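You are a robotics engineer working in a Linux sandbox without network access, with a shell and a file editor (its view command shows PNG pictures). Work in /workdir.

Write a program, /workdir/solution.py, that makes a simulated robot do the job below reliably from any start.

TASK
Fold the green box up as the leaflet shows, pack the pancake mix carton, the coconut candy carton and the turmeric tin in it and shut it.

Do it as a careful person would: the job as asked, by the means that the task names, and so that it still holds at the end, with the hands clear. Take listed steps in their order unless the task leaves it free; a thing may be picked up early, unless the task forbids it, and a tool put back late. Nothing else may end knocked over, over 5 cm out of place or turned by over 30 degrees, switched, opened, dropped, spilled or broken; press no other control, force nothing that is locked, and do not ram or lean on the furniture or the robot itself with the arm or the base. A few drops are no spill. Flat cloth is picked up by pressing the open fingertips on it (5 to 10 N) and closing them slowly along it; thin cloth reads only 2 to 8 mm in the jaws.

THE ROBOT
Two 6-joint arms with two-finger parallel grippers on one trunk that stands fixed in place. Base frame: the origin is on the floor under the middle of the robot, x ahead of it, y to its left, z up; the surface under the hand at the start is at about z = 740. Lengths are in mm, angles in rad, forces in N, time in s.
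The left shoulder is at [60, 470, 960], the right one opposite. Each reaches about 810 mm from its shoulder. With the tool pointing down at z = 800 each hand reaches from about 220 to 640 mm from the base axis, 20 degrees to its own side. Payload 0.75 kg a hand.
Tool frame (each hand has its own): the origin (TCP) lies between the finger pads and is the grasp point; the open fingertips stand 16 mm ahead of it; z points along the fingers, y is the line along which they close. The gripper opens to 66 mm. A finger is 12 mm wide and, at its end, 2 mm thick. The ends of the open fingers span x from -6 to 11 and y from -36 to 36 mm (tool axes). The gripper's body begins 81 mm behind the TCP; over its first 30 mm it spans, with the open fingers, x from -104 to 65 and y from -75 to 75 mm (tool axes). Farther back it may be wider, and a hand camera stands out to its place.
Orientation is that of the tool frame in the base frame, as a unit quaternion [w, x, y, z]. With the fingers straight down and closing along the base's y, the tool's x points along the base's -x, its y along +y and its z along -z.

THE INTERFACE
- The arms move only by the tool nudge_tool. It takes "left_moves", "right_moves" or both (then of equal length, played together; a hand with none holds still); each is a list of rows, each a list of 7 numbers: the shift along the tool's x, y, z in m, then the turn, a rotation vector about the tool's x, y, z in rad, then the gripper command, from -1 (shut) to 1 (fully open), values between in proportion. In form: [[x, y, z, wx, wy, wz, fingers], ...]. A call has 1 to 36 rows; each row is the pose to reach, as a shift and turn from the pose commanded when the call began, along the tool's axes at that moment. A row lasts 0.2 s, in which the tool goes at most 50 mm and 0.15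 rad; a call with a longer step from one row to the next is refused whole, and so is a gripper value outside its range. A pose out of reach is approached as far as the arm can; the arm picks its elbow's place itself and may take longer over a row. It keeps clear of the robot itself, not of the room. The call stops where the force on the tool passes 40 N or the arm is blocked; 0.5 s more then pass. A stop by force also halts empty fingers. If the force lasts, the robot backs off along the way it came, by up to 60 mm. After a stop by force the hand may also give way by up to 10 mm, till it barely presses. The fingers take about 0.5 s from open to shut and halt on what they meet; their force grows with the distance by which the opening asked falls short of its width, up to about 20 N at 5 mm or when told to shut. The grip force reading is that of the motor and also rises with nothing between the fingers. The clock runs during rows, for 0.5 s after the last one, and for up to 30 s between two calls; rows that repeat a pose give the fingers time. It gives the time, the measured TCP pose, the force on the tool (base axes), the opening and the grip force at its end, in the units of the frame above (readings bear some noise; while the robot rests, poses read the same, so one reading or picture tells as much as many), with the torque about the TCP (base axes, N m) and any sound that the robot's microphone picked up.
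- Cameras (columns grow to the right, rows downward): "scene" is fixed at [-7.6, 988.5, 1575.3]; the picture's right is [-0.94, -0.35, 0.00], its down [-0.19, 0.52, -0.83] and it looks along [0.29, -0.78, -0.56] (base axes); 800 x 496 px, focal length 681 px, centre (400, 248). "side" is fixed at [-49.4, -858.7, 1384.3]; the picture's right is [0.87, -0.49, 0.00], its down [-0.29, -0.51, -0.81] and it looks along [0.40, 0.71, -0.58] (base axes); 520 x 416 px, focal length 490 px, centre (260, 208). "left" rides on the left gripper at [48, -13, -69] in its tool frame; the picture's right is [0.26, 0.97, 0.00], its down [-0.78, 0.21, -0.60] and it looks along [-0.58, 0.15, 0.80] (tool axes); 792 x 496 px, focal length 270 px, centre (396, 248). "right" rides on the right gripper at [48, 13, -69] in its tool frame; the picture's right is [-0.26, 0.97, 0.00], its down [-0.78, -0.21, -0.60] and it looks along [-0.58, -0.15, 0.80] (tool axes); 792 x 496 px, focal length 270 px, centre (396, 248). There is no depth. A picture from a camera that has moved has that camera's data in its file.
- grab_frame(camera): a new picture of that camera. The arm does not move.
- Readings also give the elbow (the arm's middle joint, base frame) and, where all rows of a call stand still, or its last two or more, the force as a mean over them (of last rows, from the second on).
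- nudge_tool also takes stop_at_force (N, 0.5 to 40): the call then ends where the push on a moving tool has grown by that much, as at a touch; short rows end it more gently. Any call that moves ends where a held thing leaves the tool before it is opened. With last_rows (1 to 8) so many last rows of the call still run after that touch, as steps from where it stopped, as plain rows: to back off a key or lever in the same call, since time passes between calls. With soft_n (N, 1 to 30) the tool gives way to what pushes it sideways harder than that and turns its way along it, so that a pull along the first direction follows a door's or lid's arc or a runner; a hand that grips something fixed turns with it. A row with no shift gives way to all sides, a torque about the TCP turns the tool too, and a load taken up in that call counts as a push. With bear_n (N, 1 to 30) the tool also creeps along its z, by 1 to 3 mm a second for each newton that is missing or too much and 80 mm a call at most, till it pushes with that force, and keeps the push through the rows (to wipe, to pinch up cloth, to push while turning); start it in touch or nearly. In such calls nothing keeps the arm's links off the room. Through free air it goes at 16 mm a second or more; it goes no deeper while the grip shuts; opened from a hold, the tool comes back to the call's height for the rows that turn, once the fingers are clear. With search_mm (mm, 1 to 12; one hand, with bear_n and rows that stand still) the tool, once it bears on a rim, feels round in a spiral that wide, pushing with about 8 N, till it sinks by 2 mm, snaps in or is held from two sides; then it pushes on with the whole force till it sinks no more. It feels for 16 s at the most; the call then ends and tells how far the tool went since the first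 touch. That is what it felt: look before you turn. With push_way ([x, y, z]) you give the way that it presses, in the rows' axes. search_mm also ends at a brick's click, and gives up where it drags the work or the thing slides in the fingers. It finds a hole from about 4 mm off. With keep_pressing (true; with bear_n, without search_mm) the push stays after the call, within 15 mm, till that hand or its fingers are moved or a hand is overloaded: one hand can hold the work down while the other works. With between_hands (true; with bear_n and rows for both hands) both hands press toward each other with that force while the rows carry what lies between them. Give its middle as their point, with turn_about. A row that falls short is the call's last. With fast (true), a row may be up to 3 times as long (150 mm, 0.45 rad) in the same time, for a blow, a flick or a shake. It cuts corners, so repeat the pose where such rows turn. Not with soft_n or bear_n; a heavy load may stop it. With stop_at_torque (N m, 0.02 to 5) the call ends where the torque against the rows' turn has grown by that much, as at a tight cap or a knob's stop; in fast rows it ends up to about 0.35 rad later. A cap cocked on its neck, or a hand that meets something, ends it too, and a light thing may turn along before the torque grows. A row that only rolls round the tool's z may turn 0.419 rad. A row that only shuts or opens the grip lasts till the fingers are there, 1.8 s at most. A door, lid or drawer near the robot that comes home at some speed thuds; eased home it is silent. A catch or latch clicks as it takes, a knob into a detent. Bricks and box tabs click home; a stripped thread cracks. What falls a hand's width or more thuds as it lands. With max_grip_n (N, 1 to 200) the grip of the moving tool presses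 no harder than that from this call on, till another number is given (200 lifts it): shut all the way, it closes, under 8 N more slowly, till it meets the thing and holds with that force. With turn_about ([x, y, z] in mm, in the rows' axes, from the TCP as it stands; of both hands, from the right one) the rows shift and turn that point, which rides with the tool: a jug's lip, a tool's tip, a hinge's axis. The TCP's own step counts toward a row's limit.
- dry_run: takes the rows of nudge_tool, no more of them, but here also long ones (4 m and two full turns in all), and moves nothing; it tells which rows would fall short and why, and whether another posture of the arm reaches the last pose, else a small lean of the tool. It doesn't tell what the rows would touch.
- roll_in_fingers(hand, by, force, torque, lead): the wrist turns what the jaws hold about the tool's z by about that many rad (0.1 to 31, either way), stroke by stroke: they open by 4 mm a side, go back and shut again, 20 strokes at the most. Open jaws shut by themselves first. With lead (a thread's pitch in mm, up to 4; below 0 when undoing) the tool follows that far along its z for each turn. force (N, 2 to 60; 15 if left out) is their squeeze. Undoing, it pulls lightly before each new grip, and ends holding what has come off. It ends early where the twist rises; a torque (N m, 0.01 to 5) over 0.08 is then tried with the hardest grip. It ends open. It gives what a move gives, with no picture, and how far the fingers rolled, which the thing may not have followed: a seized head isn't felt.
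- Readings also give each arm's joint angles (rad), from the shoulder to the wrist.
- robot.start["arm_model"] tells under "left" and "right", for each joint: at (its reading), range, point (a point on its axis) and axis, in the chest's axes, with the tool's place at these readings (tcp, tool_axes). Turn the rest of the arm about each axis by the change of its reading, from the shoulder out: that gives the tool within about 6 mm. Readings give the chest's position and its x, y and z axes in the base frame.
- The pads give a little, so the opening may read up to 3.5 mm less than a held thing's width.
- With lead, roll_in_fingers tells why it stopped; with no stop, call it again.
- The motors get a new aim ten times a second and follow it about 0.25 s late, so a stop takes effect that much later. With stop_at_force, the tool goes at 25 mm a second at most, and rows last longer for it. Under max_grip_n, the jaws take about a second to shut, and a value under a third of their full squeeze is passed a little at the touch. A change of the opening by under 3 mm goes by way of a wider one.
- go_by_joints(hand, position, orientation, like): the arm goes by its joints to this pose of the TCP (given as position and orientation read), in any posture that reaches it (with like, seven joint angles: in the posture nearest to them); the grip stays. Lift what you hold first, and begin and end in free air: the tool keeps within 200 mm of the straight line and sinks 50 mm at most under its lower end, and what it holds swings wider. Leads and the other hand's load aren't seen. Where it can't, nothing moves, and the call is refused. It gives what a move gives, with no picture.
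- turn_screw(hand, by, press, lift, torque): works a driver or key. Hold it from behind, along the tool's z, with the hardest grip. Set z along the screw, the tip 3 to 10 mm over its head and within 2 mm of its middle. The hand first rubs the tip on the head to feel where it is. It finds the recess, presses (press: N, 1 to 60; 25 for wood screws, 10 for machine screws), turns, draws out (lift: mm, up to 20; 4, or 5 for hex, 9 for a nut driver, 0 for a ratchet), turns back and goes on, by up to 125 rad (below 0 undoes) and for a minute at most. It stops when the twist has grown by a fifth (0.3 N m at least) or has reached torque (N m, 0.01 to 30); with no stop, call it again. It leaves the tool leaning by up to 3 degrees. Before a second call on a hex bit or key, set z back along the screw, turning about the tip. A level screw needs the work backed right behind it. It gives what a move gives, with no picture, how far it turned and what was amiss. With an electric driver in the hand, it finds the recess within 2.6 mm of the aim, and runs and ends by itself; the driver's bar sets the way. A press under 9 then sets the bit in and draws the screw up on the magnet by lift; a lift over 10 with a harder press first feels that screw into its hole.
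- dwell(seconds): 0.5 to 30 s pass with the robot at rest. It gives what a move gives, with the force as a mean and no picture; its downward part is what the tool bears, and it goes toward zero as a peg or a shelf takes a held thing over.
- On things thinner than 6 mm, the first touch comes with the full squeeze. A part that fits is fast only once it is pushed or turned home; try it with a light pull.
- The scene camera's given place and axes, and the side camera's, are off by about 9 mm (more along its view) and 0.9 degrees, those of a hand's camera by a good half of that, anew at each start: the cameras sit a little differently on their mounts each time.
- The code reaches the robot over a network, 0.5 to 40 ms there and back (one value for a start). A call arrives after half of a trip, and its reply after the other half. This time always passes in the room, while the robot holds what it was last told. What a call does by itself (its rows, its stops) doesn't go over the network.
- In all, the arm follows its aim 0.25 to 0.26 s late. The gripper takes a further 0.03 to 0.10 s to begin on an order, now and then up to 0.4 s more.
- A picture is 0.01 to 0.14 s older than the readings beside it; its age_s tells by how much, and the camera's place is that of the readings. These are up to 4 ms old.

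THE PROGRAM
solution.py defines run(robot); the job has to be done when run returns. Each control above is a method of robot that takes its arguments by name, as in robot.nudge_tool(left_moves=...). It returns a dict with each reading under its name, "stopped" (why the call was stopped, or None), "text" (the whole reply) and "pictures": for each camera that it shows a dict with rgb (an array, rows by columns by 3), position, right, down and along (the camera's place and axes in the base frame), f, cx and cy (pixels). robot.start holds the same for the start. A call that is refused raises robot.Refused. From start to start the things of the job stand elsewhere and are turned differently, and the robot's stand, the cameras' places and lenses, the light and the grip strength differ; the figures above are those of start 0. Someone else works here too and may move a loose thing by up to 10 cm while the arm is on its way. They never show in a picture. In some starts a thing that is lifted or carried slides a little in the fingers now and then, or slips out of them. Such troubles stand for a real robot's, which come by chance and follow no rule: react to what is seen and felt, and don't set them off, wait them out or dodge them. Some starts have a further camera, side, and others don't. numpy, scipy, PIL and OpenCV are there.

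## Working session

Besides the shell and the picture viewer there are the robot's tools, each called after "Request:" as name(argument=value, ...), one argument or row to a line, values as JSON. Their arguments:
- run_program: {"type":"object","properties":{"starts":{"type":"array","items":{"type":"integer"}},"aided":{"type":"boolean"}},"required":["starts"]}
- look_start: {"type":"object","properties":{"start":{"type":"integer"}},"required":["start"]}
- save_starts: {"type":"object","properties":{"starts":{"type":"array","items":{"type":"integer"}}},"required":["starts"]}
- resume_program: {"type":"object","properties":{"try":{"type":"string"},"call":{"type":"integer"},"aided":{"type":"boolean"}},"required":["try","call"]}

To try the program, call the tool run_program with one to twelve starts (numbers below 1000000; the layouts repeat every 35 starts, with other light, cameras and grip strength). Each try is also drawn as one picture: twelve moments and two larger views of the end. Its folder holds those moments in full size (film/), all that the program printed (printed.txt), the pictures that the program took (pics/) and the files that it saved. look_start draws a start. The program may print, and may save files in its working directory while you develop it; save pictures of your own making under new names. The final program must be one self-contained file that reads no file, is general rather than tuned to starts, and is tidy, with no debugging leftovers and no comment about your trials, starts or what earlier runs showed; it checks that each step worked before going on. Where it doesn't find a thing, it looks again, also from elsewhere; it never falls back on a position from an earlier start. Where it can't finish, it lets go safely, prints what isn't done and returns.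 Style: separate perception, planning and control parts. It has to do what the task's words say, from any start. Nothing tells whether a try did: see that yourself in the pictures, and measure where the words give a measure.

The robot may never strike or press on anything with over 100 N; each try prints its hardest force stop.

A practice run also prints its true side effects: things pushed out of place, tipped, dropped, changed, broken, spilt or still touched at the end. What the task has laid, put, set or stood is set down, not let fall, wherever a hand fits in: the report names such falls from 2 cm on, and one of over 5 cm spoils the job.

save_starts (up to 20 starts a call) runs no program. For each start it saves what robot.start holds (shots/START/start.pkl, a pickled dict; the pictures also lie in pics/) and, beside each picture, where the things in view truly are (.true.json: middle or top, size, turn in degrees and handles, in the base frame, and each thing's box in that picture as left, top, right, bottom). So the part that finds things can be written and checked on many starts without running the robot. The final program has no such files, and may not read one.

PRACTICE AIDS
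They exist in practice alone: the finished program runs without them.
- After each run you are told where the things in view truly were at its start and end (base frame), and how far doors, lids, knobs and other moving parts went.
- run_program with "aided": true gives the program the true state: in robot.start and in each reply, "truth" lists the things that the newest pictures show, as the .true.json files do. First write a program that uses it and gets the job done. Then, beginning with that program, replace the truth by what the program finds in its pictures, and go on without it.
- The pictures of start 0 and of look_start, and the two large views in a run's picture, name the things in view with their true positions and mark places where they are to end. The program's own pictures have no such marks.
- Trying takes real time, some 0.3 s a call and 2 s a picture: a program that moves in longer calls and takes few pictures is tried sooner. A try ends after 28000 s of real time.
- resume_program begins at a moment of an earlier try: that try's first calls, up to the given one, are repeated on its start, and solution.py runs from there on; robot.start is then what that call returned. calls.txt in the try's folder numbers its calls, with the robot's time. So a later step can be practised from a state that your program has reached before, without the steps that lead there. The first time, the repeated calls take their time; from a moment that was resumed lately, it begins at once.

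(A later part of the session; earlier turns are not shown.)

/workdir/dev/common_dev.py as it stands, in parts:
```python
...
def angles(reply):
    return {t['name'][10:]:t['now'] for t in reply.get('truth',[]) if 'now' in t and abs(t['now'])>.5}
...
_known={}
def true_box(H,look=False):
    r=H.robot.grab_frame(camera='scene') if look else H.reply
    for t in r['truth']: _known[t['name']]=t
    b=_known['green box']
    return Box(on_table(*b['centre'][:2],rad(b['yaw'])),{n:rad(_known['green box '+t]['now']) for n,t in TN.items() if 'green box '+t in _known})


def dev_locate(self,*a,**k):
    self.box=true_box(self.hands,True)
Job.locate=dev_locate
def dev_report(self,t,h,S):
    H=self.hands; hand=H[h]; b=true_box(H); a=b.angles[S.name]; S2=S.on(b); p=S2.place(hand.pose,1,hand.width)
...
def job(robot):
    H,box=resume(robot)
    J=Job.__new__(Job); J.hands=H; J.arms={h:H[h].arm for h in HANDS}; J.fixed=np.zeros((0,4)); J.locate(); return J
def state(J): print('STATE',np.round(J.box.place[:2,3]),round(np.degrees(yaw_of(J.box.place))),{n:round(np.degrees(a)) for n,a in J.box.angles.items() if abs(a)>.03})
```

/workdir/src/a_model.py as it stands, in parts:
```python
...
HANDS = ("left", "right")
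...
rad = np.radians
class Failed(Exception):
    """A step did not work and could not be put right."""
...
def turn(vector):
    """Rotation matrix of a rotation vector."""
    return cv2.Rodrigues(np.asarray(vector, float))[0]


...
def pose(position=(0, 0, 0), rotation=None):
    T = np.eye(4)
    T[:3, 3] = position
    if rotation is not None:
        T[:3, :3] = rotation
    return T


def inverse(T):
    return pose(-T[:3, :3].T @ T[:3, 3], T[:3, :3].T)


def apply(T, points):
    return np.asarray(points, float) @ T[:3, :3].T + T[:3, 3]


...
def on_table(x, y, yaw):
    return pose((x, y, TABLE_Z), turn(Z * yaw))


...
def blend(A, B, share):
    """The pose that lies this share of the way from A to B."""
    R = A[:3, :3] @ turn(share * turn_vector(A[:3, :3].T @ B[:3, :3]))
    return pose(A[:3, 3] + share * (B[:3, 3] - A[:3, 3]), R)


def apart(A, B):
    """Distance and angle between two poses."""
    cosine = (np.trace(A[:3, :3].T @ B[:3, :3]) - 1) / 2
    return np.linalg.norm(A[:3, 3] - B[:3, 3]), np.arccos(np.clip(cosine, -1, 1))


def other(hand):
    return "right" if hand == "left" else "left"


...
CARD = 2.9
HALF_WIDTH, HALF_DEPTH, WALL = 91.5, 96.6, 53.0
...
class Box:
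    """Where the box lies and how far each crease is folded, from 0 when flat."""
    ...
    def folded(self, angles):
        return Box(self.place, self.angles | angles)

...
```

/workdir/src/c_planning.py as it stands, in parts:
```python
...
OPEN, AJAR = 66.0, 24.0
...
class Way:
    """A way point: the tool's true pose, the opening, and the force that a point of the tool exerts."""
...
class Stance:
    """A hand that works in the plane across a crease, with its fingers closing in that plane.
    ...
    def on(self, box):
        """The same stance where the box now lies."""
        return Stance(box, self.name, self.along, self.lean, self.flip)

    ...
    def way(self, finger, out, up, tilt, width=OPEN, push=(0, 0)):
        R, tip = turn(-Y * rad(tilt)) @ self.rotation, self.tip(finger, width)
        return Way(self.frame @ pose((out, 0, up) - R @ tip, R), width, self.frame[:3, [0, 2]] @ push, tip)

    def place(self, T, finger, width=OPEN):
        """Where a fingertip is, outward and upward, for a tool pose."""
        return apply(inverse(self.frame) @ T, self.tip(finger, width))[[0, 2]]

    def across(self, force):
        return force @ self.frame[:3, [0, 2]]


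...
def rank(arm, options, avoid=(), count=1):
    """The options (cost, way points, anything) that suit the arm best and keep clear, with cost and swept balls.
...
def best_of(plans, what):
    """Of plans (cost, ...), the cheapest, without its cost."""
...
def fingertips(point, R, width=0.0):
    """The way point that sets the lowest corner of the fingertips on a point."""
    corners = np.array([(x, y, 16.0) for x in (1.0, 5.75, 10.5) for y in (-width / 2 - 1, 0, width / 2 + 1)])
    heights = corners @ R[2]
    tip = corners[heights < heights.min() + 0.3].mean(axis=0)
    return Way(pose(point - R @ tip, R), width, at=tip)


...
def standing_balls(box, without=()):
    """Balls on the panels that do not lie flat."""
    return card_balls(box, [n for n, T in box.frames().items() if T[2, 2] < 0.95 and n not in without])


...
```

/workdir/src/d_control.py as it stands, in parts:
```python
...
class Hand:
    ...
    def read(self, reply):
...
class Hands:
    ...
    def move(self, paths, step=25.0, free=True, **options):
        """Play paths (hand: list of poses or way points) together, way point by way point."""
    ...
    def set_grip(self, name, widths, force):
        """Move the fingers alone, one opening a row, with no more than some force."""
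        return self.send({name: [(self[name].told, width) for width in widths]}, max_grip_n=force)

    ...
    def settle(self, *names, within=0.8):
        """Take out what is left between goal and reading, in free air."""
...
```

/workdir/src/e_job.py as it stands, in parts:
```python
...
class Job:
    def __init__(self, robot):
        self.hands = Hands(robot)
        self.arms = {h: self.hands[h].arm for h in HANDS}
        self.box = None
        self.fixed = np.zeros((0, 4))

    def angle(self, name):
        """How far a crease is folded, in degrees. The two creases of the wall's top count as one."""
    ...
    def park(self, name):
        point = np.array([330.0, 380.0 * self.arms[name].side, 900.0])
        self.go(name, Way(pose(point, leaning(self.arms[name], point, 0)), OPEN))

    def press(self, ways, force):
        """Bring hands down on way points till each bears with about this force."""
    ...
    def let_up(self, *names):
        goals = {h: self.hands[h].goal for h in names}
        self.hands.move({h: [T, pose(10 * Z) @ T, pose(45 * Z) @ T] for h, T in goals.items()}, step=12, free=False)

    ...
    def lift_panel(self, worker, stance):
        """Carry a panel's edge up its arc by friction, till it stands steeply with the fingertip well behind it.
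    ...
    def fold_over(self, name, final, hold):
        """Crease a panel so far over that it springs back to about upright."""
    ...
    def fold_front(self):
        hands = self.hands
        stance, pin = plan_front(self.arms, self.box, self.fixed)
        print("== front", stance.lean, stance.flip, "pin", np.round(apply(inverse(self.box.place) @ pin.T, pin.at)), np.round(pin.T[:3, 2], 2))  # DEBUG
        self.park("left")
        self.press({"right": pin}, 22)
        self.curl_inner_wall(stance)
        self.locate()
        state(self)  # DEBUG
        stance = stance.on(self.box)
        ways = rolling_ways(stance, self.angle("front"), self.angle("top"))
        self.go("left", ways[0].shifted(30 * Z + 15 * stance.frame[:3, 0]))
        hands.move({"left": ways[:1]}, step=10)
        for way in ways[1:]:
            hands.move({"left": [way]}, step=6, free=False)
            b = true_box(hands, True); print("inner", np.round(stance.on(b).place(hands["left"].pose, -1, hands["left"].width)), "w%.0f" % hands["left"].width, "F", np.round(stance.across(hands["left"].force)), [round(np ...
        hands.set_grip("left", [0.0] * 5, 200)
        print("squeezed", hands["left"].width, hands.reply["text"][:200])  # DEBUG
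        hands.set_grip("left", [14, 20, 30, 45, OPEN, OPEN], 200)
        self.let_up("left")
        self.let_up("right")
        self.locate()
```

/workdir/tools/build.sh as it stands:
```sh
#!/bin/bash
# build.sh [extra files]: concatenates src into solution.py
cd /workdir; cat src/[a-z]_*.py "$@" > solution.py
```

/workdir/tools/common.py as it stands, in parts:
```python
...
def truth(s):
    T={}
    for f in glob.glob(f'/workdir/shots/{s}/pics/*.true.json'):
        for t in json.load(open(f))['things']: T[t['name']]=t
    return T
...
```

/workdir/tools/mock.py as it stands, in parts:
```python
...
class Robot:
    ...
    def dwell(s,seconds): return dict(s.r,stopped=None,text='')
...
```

View /workdir/tmp/a.png

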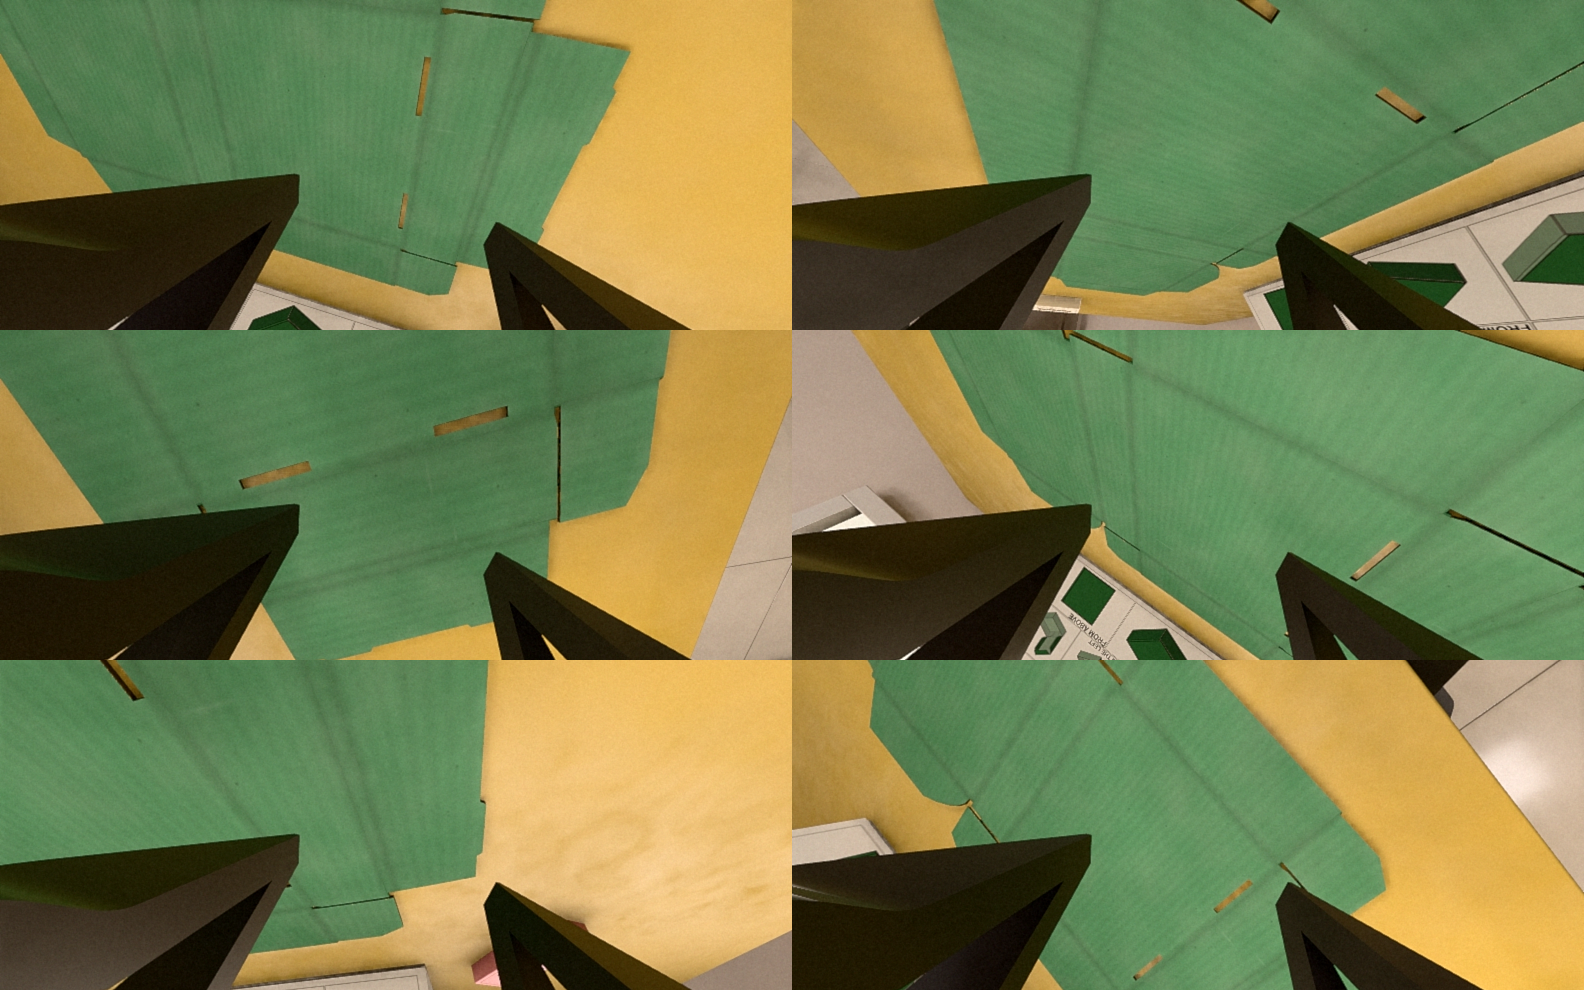

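```bash
cd /workdir && cat > dev/e18.py <<'E'
def run(robot):
    J=job(robot); hands=J.hands; hand=hands['left']
    S=Stance(J.box,'front',0,0,1)
    def rep(t):
        b = true_box(hands, True); print(t, np.round(S.on(b).place(hand.pose, -1, hand.width)), "w%.1f" % hand.width, "F", np.round(S.across(hand.force)), np.round(hands['right'].force[2]),[round(np.degrees(b.angles[n])) for n in ("front", "top", "inner")], np.round(b.place[:2, 3]))
        return hand.width<12
    def W(out,up,tilt,grip):
        w=S.way(0,out,up,tilt,0); w.grip=grip; return w
    def go(t,*ways):
        hands.move({'left':list(ways)},step=3,free=False); return rep(t)
    go('loose',W(-9,27,0,26),W(-9,27,0,26))
    go('deep',W(-9,8,0,28))
    for t,ways in [('shut',[W(-7,8,0,0)]*5),('lift',[W(-7,13,0,0)]*3),('pull',[W(2,13,0,0)]*3),('back',[W(-7,10,0,0)]*3),('rock-',[W(-5,10,-10,0)]*3),('rock+',[W(-7,10,10,0)]*3),('lift',[W(-5,18,0,0)]*3)]:
        if go(t,*ways): break
    hands.set_grip("left", [14, 20, 30, 45], 200); rep('open')
    J.let_up("left"); rep('up')
E
tools/build.sh dev/common_dev.py dev/e18.py && N=3 python3 tools/mock.py runs/046_start12 373 2>&1
```

```text
open [-40.  36.] w45.0 F [1. 4.] 16.0 [0, 96, 65] [389.   1.]
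up [-39.  85.] w45.0 F [1. 4.] 16.0 [0, 96, 65] [389.   1.]

mock time 8 calls 11
```

Request:
resume_program(
  try="runs/046_start12",
  call=373,
  aided=true,
)

```text
start 12: the program ran to its end; ended at 681 s after 13 calls; force stops 0; side effects: kit box is still touched; picture: runs/047_start12/film.png
truly, at the start (base frame, mm): green box middle [459.0, 78.0, 741.0], turned -175.0 degrees; pancake mix carton middle [408.0, -432.0, 752.0], turned -172.0 degrees; green box inside top [459.0, 76.0, 743.0], turned -175.0 degrees; coconut candy carton middle [631.0, 349.0, 750.0], turned -27.0 degrees; turmeric tin middle [300.0, 374.0, 751.0], turned -114.0 degrees; green box right back ear middle [353.0, -55.0, 741.0], turned to 0.0 degrees (shut 90.0, open 0.0); green box right lid wing middle [374.0, -176.0, 741.0], turned to 0.0 degrees (shut 90.0, open 0.0); green box back wall middle [470.0, -45.0, 741.0], turned to -0.0 degrees (shut 90.0, open 0.0); green box right front ear middle [330.0, 189.0, 741.0], turned to -0.0 degrees (shut 90.0, open 0.0); green box right side middle [341.0, 67.0, 741.0], turned to 0.0 degrees (shut 90.0, open 0.0); green box lid middle [481.0, -162.0, 741.0], turned to 0.0 degrees (shut 90.0, open 0.0); green box inner wall middle [441.0, 260.0, 741.0], turned to -0.0 degrees (shut 90.0, open 0.0); green box wall top middle [444.0, 230.0, 741.0], turned to -0.0 degrees (shut 90.0, open 0.0); green box front wall middle [447.0, 201.0, 741.0], turned to -0.0 degrees (shut 90.0, open 0.0); green box lid flap middle [492.0, -275.0, 741.0], turned to 0.0 degrees (shut 90.0, open 0.0); green box left back ear middle [588.0, -33.0, 741.0], turned to 0.0 degrees (shut 90.0, open 0.0)
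truly, at the end (base frame, mm): green box middle [389.0, 0.0, 741.0], turned -176.0 degrees; pancake mix carton middle [408.0, -432.0, 752.0], turned -172.0 degrees; green box inside top [389.0, -1.0, 743.0], turned -176.0 degrees; coconut candy carton middle [631.0, 349.0, 750.0], turned -27.0 degrees; turmeric tin middle [300.0, 374.0, 751.0], turned -114.0 degrees; green box wall top middle [383.0, 94.0, 796.0], turned to 69.6 degrees (shut 90.0, open 0.0); green box inner wall middle [384.0, 90.0, 771.0], turned to 108.5 degrees (shut 90.0, open 0.0); green box front wall middle [383.0, 97.0, 768.0], turned to 89.8 degrees (shut 90.0, open 0.0); green box back wall middle [397.0, -123.0, 741.0], turned to 0.1 degrees (shut 90.0, open 0.0); green box right back ear middle [333.0, -97.0, 768.0], turned to 89.7 degrees (shut 90.0, open 0.0); green box left back ear middle [457.0, -89.0, 768.0], turned to 89.7 degrees (shut 90.0, open 0.0); green box right front ear middle [321.0, 90.0, 768.0], turned to 89.6 degrees (shut 90.0, open 0.0); green box right side middle [298.0, -5.0, 768.0], turned to 90.3 degrees (shut 90.0, open 0.0); green box left side middle [480.0, 6.0, 768.0], turned to 90.2 degrees (shut 90.0, open 0.0); green box lid middle [404.0, -241.0, 742.0], turned to -0.1 degrees (shut 90.0, open 0.0); green box right lid wing middle [296.0, -251.0, 742.0], turned to 0.1 degrees (shut 90.0, open 0.0)
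truly, parts that move: green box right back ear turns from 90 (shut) to 0 (open) degrees: 0 at the start, 0 to 89.7 on the way, 89.7 at the end; green box right lid wing turns from 90 (shut) to 0 (open) degrees: 0 at the start, 0 to 0.1 on the way, 0.1 at the end; green box back wall turns from 90 (shut) to 0 (open) degrees: -0 at the start, -0 to 0.1 on the way, 0.1 at the end; green box right front ear turns from 90 (shut) to 0 (open) degrees: -0 at the start, -0 to 92.7 on the way, 89.6 at the end; green box right side turns from 90 (shut) to 0 (open) degrees: 0 at the start, 0 to 90.3 on the way, 90.3 at the end; green box lid turns from 90 (shut) to 0 (open) degrees: 0 at the start, -0.1 to 0 on the way, -0.1 at the end; green box inner wall turns from 90 (shut) to 0 (open) degrees: -0 at the start, -0 to 109.3 on the way, 108.5 at the end; green box wall top turns from 90 (shut) to 0 (open) degrees: -0 at the start, -0 to 97.6 on the way, 69.6 at the end
resumed at 671.00_388.5_-44.4.pkl off 0.20
loose [-23.  28.] w24.9 F [5. 2.] 19.0 [89, 95, 55] [389.   1.]
deep [-27.  12.] w28.4 F [3. 5.] 18.0 [89, 97, 60] [389.   1.]
shut [-18.  12.] w17.7 F [ 2. -1.] 21.0 [89, 79, 89] [389.   1.]
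lift [-8. 12.] w8.4 F [-0. -9.] 22.0 [90, 71, 109] [389.   0.]
open [-29.  16.] w45.2 F [-0. -1.] 19.0 [90, 70, 108] [389.   0.]
up [-31.  62.] w45.2 F [-0. -2.] 19.0 [90, 70, 108] [389.   0.]
```

```bash
cd /workdir && tail -14 runs/047_start12/calls.txt
python3 - <<'E'
s=open('dev/e18.py').read()
a=s.index("    go('loose'"); b=s.index('    hands.set_grip("left", [14')
s=s[:a]+'''    for up in (9,6,3,0,-3):
        go('down%d'%up,*[W(-5,up,0,0)]*3)
        print([l for l in hands.reply['text'].split('\\n') if not l.startswith(('left','right','t:','chest'))][:4],[k for k in hands.reply if not k.startswith(('left','right'))] if up==9 else '')
    go('relax',W(-5,8,0,0))
'''+s[b:]
open('dev/e18.py','w').write(s)
E
tools/build.sh dev/common_dev.py dev/e18.py && N=3 python3 tools/mock.py runs/046_start12 373 2>&1
```

```text
373 671.0 s nudge_tool
374 671.0 s grab_frame
375 672.4 s nudge_tool
376 672.4 s grab_frame
377 674.4 s nudge_tool
378 674.4 s grab_frame
379 676.0 s nudge_tool
380 676.0 s grab_frame
381 677.4 s nudge_tool
382 677.4 s grab_frame
383 679.1 s nudge_tool
384 679.2 s grab_frame
385 680.7 s nudge_tool
386 680.8 s grab_frame
open [-37.  36.] w45.0 F [1. 4.] 16.0 [0, 96, 65] [389.   1.]
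up [-39.  84.] w45.0 F [1. 4.] 16.0 [0, 96, 65] [389.   1.]

mock time 10 calls 17
```

Request:
resume_program(
  try="runs/047_start12",
  call=381,
  aided=true,
)

```text
start 12: the program ran to its end; ended at 688 s after 17 calls; force stops 0; side effects: kit box is still touched; picture: runs/048_start12/film.png
truly, at the start (base frame, mm): green box middle [459.0, 78.0, 741.0], turned -175.0 degrees; pancake mix carton middle [408.0, -432.0, 752.0], turned -172.0 degrees; green box inside top [459.0, 76.0, 743.0], turned -175.0 degrees; coconut candy carton middle [631.0, 349.0, 750.0], turned -27.0 degrees; turmeric tin middle [300.0, 374.0, 751.0], turned -114.0 degrees; green box right back ear middle [353.0, -55.0, 741.0], turned to 0.0 degrees (shut 90.0, open 0.0); green box right lid wing middle [374.0, -176.0, 741.0], turned to 0.0 degrees (shut 90.0, open 0.0); green box back wall middle [470.0, -45.0, 741.0], turned to -0.0 degrees (shut 90.0, open 0.0); green box right front ear middle [330.0, 189.0, 741.0], turned to -0.0 degrees (shut 90.0, open 0.0); green box right side middle [341.0, 67.0, 741.0], turned to 0.0 degrees (shut 90.0, open 0.0); green box lid middle [481.0, -162.0, 741.0], turned to 0.0 degrees (shut 90.0, open 0.0); green box inner wall middle [441.0, 260.0, 741.0], turned to -0.0 degrees (shut 90.0, open 0.0); green box wall top middle [444.0, 230.0, 741.0], turned to -0.0 degrees (shut 90.0, open 0.0); green box front wall middle [447.0, 201.0, 741.0], turned to -0.0 degrees (shut 90.0, open 0.0); green box lid flap middle [492.0, -275.0, 741.0], turned to 0.0 degrees (shut 90.0, open 0.0); green box left back ear middle [588.0, -33.0, 741.0], turned to 0.0 degrees (shut 90.0, open 0.0)
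truly, at the end (base frame, mm): green box middle [390.0, -1.0, 741.0], turned -177.0 degrees; pancake mix carton middle [408.0, -432.0, 752.0], turned -172.0 degrees; green box inside top [390.0, -2.0, 743.0], turned -177.0 degrees; coconut candy carton middle [631.0, 349.0, 750.0], turned -27.0 degrees; turmeric tin middle [300.0, 374.0, 751.0], turned -114.0 degrees; green box wall top middle [384.0, 93.0, 795.0], turned to 77.1 degrees (shut 90.0, open 0.0); green box inner wall middle [385.0, 89.0, 770.0], turned to 101.9 degrees (shut 90.0, open 0.0); green box front wall middle [384.0, 96.0, 768.0], turned to 89.6 degrees (shut 90.0, open 0.0); green box back wall middle [397.0, -124.0, 741.0], turned to 0.1 degrees (shut 90.0, open 0.0); green box right back ear middle [333.0, -98.0, 768.0], turned to 89.6 degrees (shut 90.0, open 0.0); green box left back ear middle [457.0, -90.0, 768.0], turned to 89.6 degrees (shut 90.0, open 0.0); green box right side middle [298.0, -6.0, 768.0], turned to 90.3 degrees (shut 90.0, open 0.0); green box left side middle [481.0, 5.0, 768.0], turned to 90.2 degrees (shut 90.0, open 0.0); green box lid middle [404.0, -242.0, 742.0], turned to -0.1 degrees (shut 90.0, open 0.0); green box right lid wing middle [296.0, -251.0, 742.0], turned to 0.1 degrees (shut 90.0, open 0.0); green box left lid wing middle [512.0, -239.0, 742.0], turned to 0.1 degrees (shut 90.0, open 0.0)
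truly, parts that move: green box right back ear turns from 90 (shut) to 0 (open) degrees: 0 at the start, 0 to 89.7 on the way, 89.6 at the end; green box right lid wing turns from 90 (shut) to 0 (open) degrees: 0 at the start, 0 to 0.1 on the way, 0.1 at the end; green box back wall turns from 90 (shut) to 0 (open) degrees: -0 at the start, -0 to 0.1 on the way, 0.1 at the end; green box right front ear turns from 90 (shut) to 0 (open) degrees: -0 at the start, -0 to -0 on the way, -0 at the end; green box right side turns from 90 (shut) to 0 (open) degrees: 0 at the start, 0 to 90.3 on the way, 90.3 at the end; green box lid turns from 90 (shut) to 0 (open) degrees: 0 at the start, -0.1 to 0 on the way, -0.1 at the end; green box inner wall turns from 90 (shut) to 0 (open) degrees: -0 at the start, -0 to 109.3 on the way, 101.9 at the end; green box wall top turns from 90 (shut) to 0 (open) degrees: -0 at the start, -0 to 96.7 on the way, 77.1 at the end
resumed at 677.40_384.9_-45.2.pkl off 0.40
down9 [-8. 13.] w8.4 F [10. 15.] 19.0 [90, 71, 109] [389.   0.]
[] ['stopped', 'text', 't', 'chest position', 'chest axes', 'truth', 'pictures']
down6 [-8. 12.] w8.4 F [10. 20.] 19.0 [90, 72, 108] [389.   0.]
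[] 
down3 [-8. 12.] w8.4 F [12. 21.] 20.0 [90, 73, 107] [389.   0.]
[] 
down0 [-9. 12.] w8.4 F [15. 22.] 21.0 [90, 74, 106] [389.   0.]
[] 
down-3 [-8. 12.] w8.4 F [16. 26.] 21.0 [90, 75, 105] [390.  -1.]
[] 
relax [-8. 12.] w8.4 F [ 2. -6.] 25.0 [90, 76, 104] [390.  -1.]
open [-28.  13.] w45.2 F [-0. -2.] 20.0 [90, 77, 102] [390.  -1.]
up [-29.  58.] w45.2 F [-0. -2.] 21.0 [90, 77, 102] [390.  -1.]
```

```bash
cd /workdir
python3 - <<'E'
import sys; sys.path[:0]=['/workdir','/workdir/tools']
import common
T=common.truth(12)
for k,t in T.items():
    if not k.startswith('green box ') or 'inside' in k: print(t)
E
tail -3 runs/048_start12/calls.txt
python3 - <<'E'
p='/workdir/src/a_model.py'; s=open(p).read()
s+='''

class Good:
    """A thing to pack: its size, its colour, and its place in the box, where its length lies along y."""

    def __init__(self, size, berth, round_=False):
        self.size, self.round = np.array(size, float), round_
        self.berth = pose((*berth, CARD), turn(Z * np.pi / 2))
        if round_:
            around = np.linspace(0, 2 * np.pi, 24, endpoint=False)
            outline = np.c_[np.cos(around), np.sin(around)]
        else:
            outline = np.array([(1, 1), (-1, 1), (-1, -1), (1, -1)])
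        self.foot = np.c_[outline * self.size[:2] / 2, np.zeros(len(outline))]


GOODS = {"pancake mix carton": Good((130, 55, 24), (35, 0)),
         "coconut candy carton": Good((100, 45, 20), (-39, -28)),
         "turmeric tin": Good((54, 54, 22), (-36, 58), True)}
'''
open(p,'w').write(s)
p='/workdir/src/c_planning.py'; s=open(p).read()
s+='''

def good_balls(name, place):
    good = GOODS[name]
    grid = [(x, y, good.size[2] / 2) for x in np.linspace(-1, 1, 6) * (good.size[0] / 2 - 10)
            for y in np.linspace(-1, 1, 3) * (good.size[1] / 2 - 10)]
    return np.c_[apply(place, grid), np.full(len(grid), 14.0)]


def grasp_in_good(name, spin, lean):
    """The tool's pose in a good's frame: across its width, leaning along its length."""
    R = turn(Z * rad(spin)) @ turn(Y * rad(lean)) @ np.diag([-1.0, 1, -1])
    return pose(Z * (4 + 5 * abs(np.sin(rad(lean)))) - R @ (5.75, 0, 16), R)


def plan_carry(arms, name, place, box, obstacles):
    """The hand that packs a good, its hold on it, and the good's pose in the box."""
    good, plans = GOODS[name], []
    walls = standing_balls(box)
    for hand in HANDS:
        options = []
        for spin, lean, half in product(range(0, 360, 15 if good.round else 180), (0, 12, -12, 24, -24, 35, -35), (0, 180)):
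            hold = grasp_in_good(name, spin, lean)
            berth = box.place @ good.berth @ pose(rotation=turn(Z * rad(half - spin)))
            ways = [Way(pose(Z * up) @ T @ hold, OPEN) for T, up in ((place, 0), (place, 60))]
            ends = [Way(pose(Z * up) @ berth @ hold, good.size[1] + 6) for up in (65, 0)]
            between = [Way(blend(ways[1].T, ends[0].T, share), good.size[1]) for share in (0.33, 0.67)]
            cost = (lean / 20) ** 2 + apart(ways[1].T, ends[0].T)[1] / 3
            options.append((cost, ways + between + ends, (hand, hold, berth)))
        plans += [(cost, *option) for cost, option, _ in rank(arms[hand], options, [(obstacles, 8, 0), (walls, 0, 0)])]
    return best_of(plans, "packing the " + name)


def wall_hold(box, depth, width, across=False):
    """The upright left hand at the middle of the double front wall, with its fingertips so far below the top."""
    R = np.array([-Y, -X, -Z] if across else [X, -Y, -Z]).T
    return Way(box.place @ pose((0, -93.2 + 2.5 * across, WALL + CARD - depth) - R @ (5.75, 0, 16), R), width)
'''
open(p,'w').write(s)
p='/workdir/src/e_job.py'; s=open(p).read()
a=s.index('        hands.set_grip("left", [0.0] * 5, 200)\n        print("squeezed"')
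s=s[:a]+'''        self.snap_tabs(stance)
        self.let_up("left")
        self.seat_tabs()
        self.let_up("right")
        self.locate()

    def snap_tabs(self, stance):
        """Pinch the double wall low down and ease it upward, till the tabs ride over the floor into their slots."""
        hands = self.hands

        def pinch(up, width):
            return Way(stance.way(stance.MIDDLE, -7 - width / 14, up, 0, 0).T, width)

        for _ in range(2):
            hands.move({"left": [pinch(25, 26), pinch(8, 28)] + [pinch(8, 0)] * 5}, step=3, free=False)
            for up in (13, 17):
                hands.move({"left": [pinch(up, 0)] * 3}, step=3, free=False)
                print("snap", hands["left"].width)  # DEBUG
                if hands["left"].width < 11:
                    hands.set_grip("left", [14, 20, 30], 200)
                    return
        raise Failed("the tabs did not go into their slots")

    def seat_tabs(self):
        self.press({"left": wall_hold(self.box, 0, 0.0, True)}, 27)
        self.hands.dwell(2)
        print("seated", np.degrees([true_box(self.hands).angles[n] for n in ("front", "top", "inner")]).round())  # DEBUG
        self.let_up("left")

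    def pack(self, name):
        hands = self.hands
        place = self.places[name]
        others = [good_balls(n, T) for n, T in self.places.items() if n != name and n not in self.packed]
        worker, hold, berth = plan_carry(self.arms, name, place, self.box, np.vstack([self.fixed, *others]))
        hand, width = hands[worker], GOODS[name].size[1]
        self.park(other(worker))
        self.go(worker, Way(pose(55 * Z) @ place @ hold, OPEN))
        hands.move({worker: [pose(28 * Z) @ place @ hold]})
        hands.settle(worker)
        hands.move({worker: [place @ hold]}, step=8)
        hands.set_grip(worker, [0.0] * 3, 200)
        print(name, worker, "width", hand.width, hand.force)  # DEBUG
        ways = [pose(Z * up) @ T @ hold for T, up in ((place, 70), (berth, 70))]
        hands.move({worker: ways}, step=20, free=False)
        hands.settle(worker)
        hands.move({worker: [pose(12 * Z) @ berth @ hold]}, step=10, free=False)
        hands.settle(worker)
        hands.move({worker: [pose(-1 * Z) @ berth @ hold]}, step=4, free=False)
        hands.set_grip(worker, [width + 7] * 3, 200)
        self.let_up(worker)
        self.packed.append(name)
        self.locate()
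        print("at", np.round(apply(inverse(self.box.place), self.places[name][:3, 3]), 1))  # DEBUG

    def tow(self, place):
        """Pull the box to a place by its front wall."""
        hands = self.hands
        self.go("left", wall_hold(self.box, -25, 34.0))
        hands.move({"left": [wall_hold(self.box, 20, 34.0)]}, step=12)
        hands.set_grip("left", [0.0] * 3, 200)
        there = Box(place, self.box.angles)
        hands.move({"left": [wall_hold(there, 19, 0.0)]}, step=12, free=False)
        hands.set_grip("left", [34.0] * 2, 200)
        self.let_up("left")
        self.locate()
'''
s=s.replace("        self.fixed = np.zeros((0, 4))\n","        self.fixed = np.zeros((0, 4))\n        self.places, self.packed = {}, []\n")
open(p,'w').write(s)
p='/workdir/dev/common_dev.py'; s=open(p).read()
s=s.replace('''    self.box=true_box(self.hands,True)
''','''    self.box=true_box(self.hands,True)
    self.places={n:pose((*_known[n]['centre'][:2],_known[n]['foot_top_z'][0]),turn(Z*rad(_known[n]['yaw']))) for n in GOODS if n in _known}
''')
s=s.replace("J.fixed=np.zeros((0,4)); J.locate()","J.fixed=np.zeros((0,4)); J.packed=[]; J.locate()")
open(p,'w').write(s)
E
cat > dev/e19.py <<'E'
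def run(robot):
    J=job(robot); state(J)
    if os.environ.get('MOCK'): Job.get_behind=lambda s,w,st:(s.lift_panel(w,st),st)[1];Job.locate=lambda s:None
    J.seat_tabs(); J.let_up('right'); J.park('left'); J.park('right'); J.locate(); state(J)
    for n in GOODS: J.pack(n)
    J.park('right')
    J.tow(on_table(385,165,np.pi)); state(J)
    if os.environ.get('MOCK'): J.box.place=on_table(385,165,np.pi)
    for n,a in (('far wing',164),('near wing',164)):
        J.fold_over(n,a,5); state(J)
        if os.environ.get('MOCK'): J.box=J.box.folded({n:1.6})
E
tools/build.sh dev/common_dev.py dev/e19.py && N=300 python3 tools/mock.py runs/048_start12 397 2>&1| grep -E "plan|==|mock|Fail|Err|line"
```

```text
{'name': 'green box', 'centre': [459.0, 78.0, 741.0], 'size': [183.0, 193.0, 3.0], 'yaw': -175.0, 'tilt': 0, 'foot_top_z': [740.0, 743.0], 'box': [151, 77, 328, 232]}
{'name': 'pancake mix carton', 'centre': [408.0, -432.0, 752.0], 'size': [130.0, 55.0, 24.0], 'yaw': -172.0, 'tilt': 0, 'foot_top_z': [740.0, 764.0]}
{'name': 'green box inside', 'top': [459.0, 76.0, 743.0], 'size': [156.0, 156.0], 'yaw': -175.0}
{'name': 'coconut candy carton', 'centre': [631.0, 349.0, 750.0], 'size': [100.0, 45.0, 20.0], 'yaw': -27.0, 'tilt': 0, 'foot_top_z': [740.0, 760.0], 'box': [389, 267, 444, 315]}
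{'name': 'turmeric tin', 'centre': [300.0, 374.0, 751.0], 'size': [54.0, 54.0, 22.0], 'yaw': -114.0, 'tilt': 0, 'foot_top_z': [740.0, 762.0], 'box': [488, 64, 543, 121]}
396 686.5 s grab_frame
397 688.1 s nudge_tool
398 688.1 s grab_frame
  plan packing the pancake mix carton 1.2
  plan packing the coconut candy carton 1.1
  plan packing the turmeric tin 3.8
  plan the far wing 5.5
== far wing right -78 10 1 pin [-105.    0.    1.] [ 0.28 -0.58 -0.77]
  plan the near wing 3.9
== near wing left -40 10 -1 pin [-105.    0.    1.] [-0.13  0.63 -0.77]
mock time 229 calls 167
```

```bash
cd /workdir; ls; ls dev src tools; wc -l src/* dev/common_dev.py dev/e19.py solution.py
```

```text
dev
pics
runs
shots
solution.py
src
start0
tmp
tools
dev:
__pycache__
common_dev.py
e1.py
e10.py
e11.py
e12.py
e13.py
e14.py
e15.py
e16.py
e17.py
e18.py
e19.py
e2.py
e3.py
e4.py
e5.py
e6.py
e7.py
e8.py
e9.py
lib0.py

src:
__pycache__
a_model.py
b_perception.py
c_planning.py
d_control.py
e_job.py

tools:
build.sh
common.py
fitflat.py
geom.py
k1.py
kin.py
kinfit.py
kinfit2.py
lag.py
layout.py
mock.py
port.py
rect.py
summ.py
t1.py
t2.py
t3.py
t4.py
t5.py
t6.py
trace.py
      0 src/__pycache__
    292 src/a_model.py
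    167 src/b_perception.py
    358 src/c_planning.py
    218 src/d_control.py
    307 src/e_job.py
    109 dev/common_dev.py
     11 dev/e19.py
   1462 solution.py
   2924 totalwc: src/__pycache__: Is a directory
```

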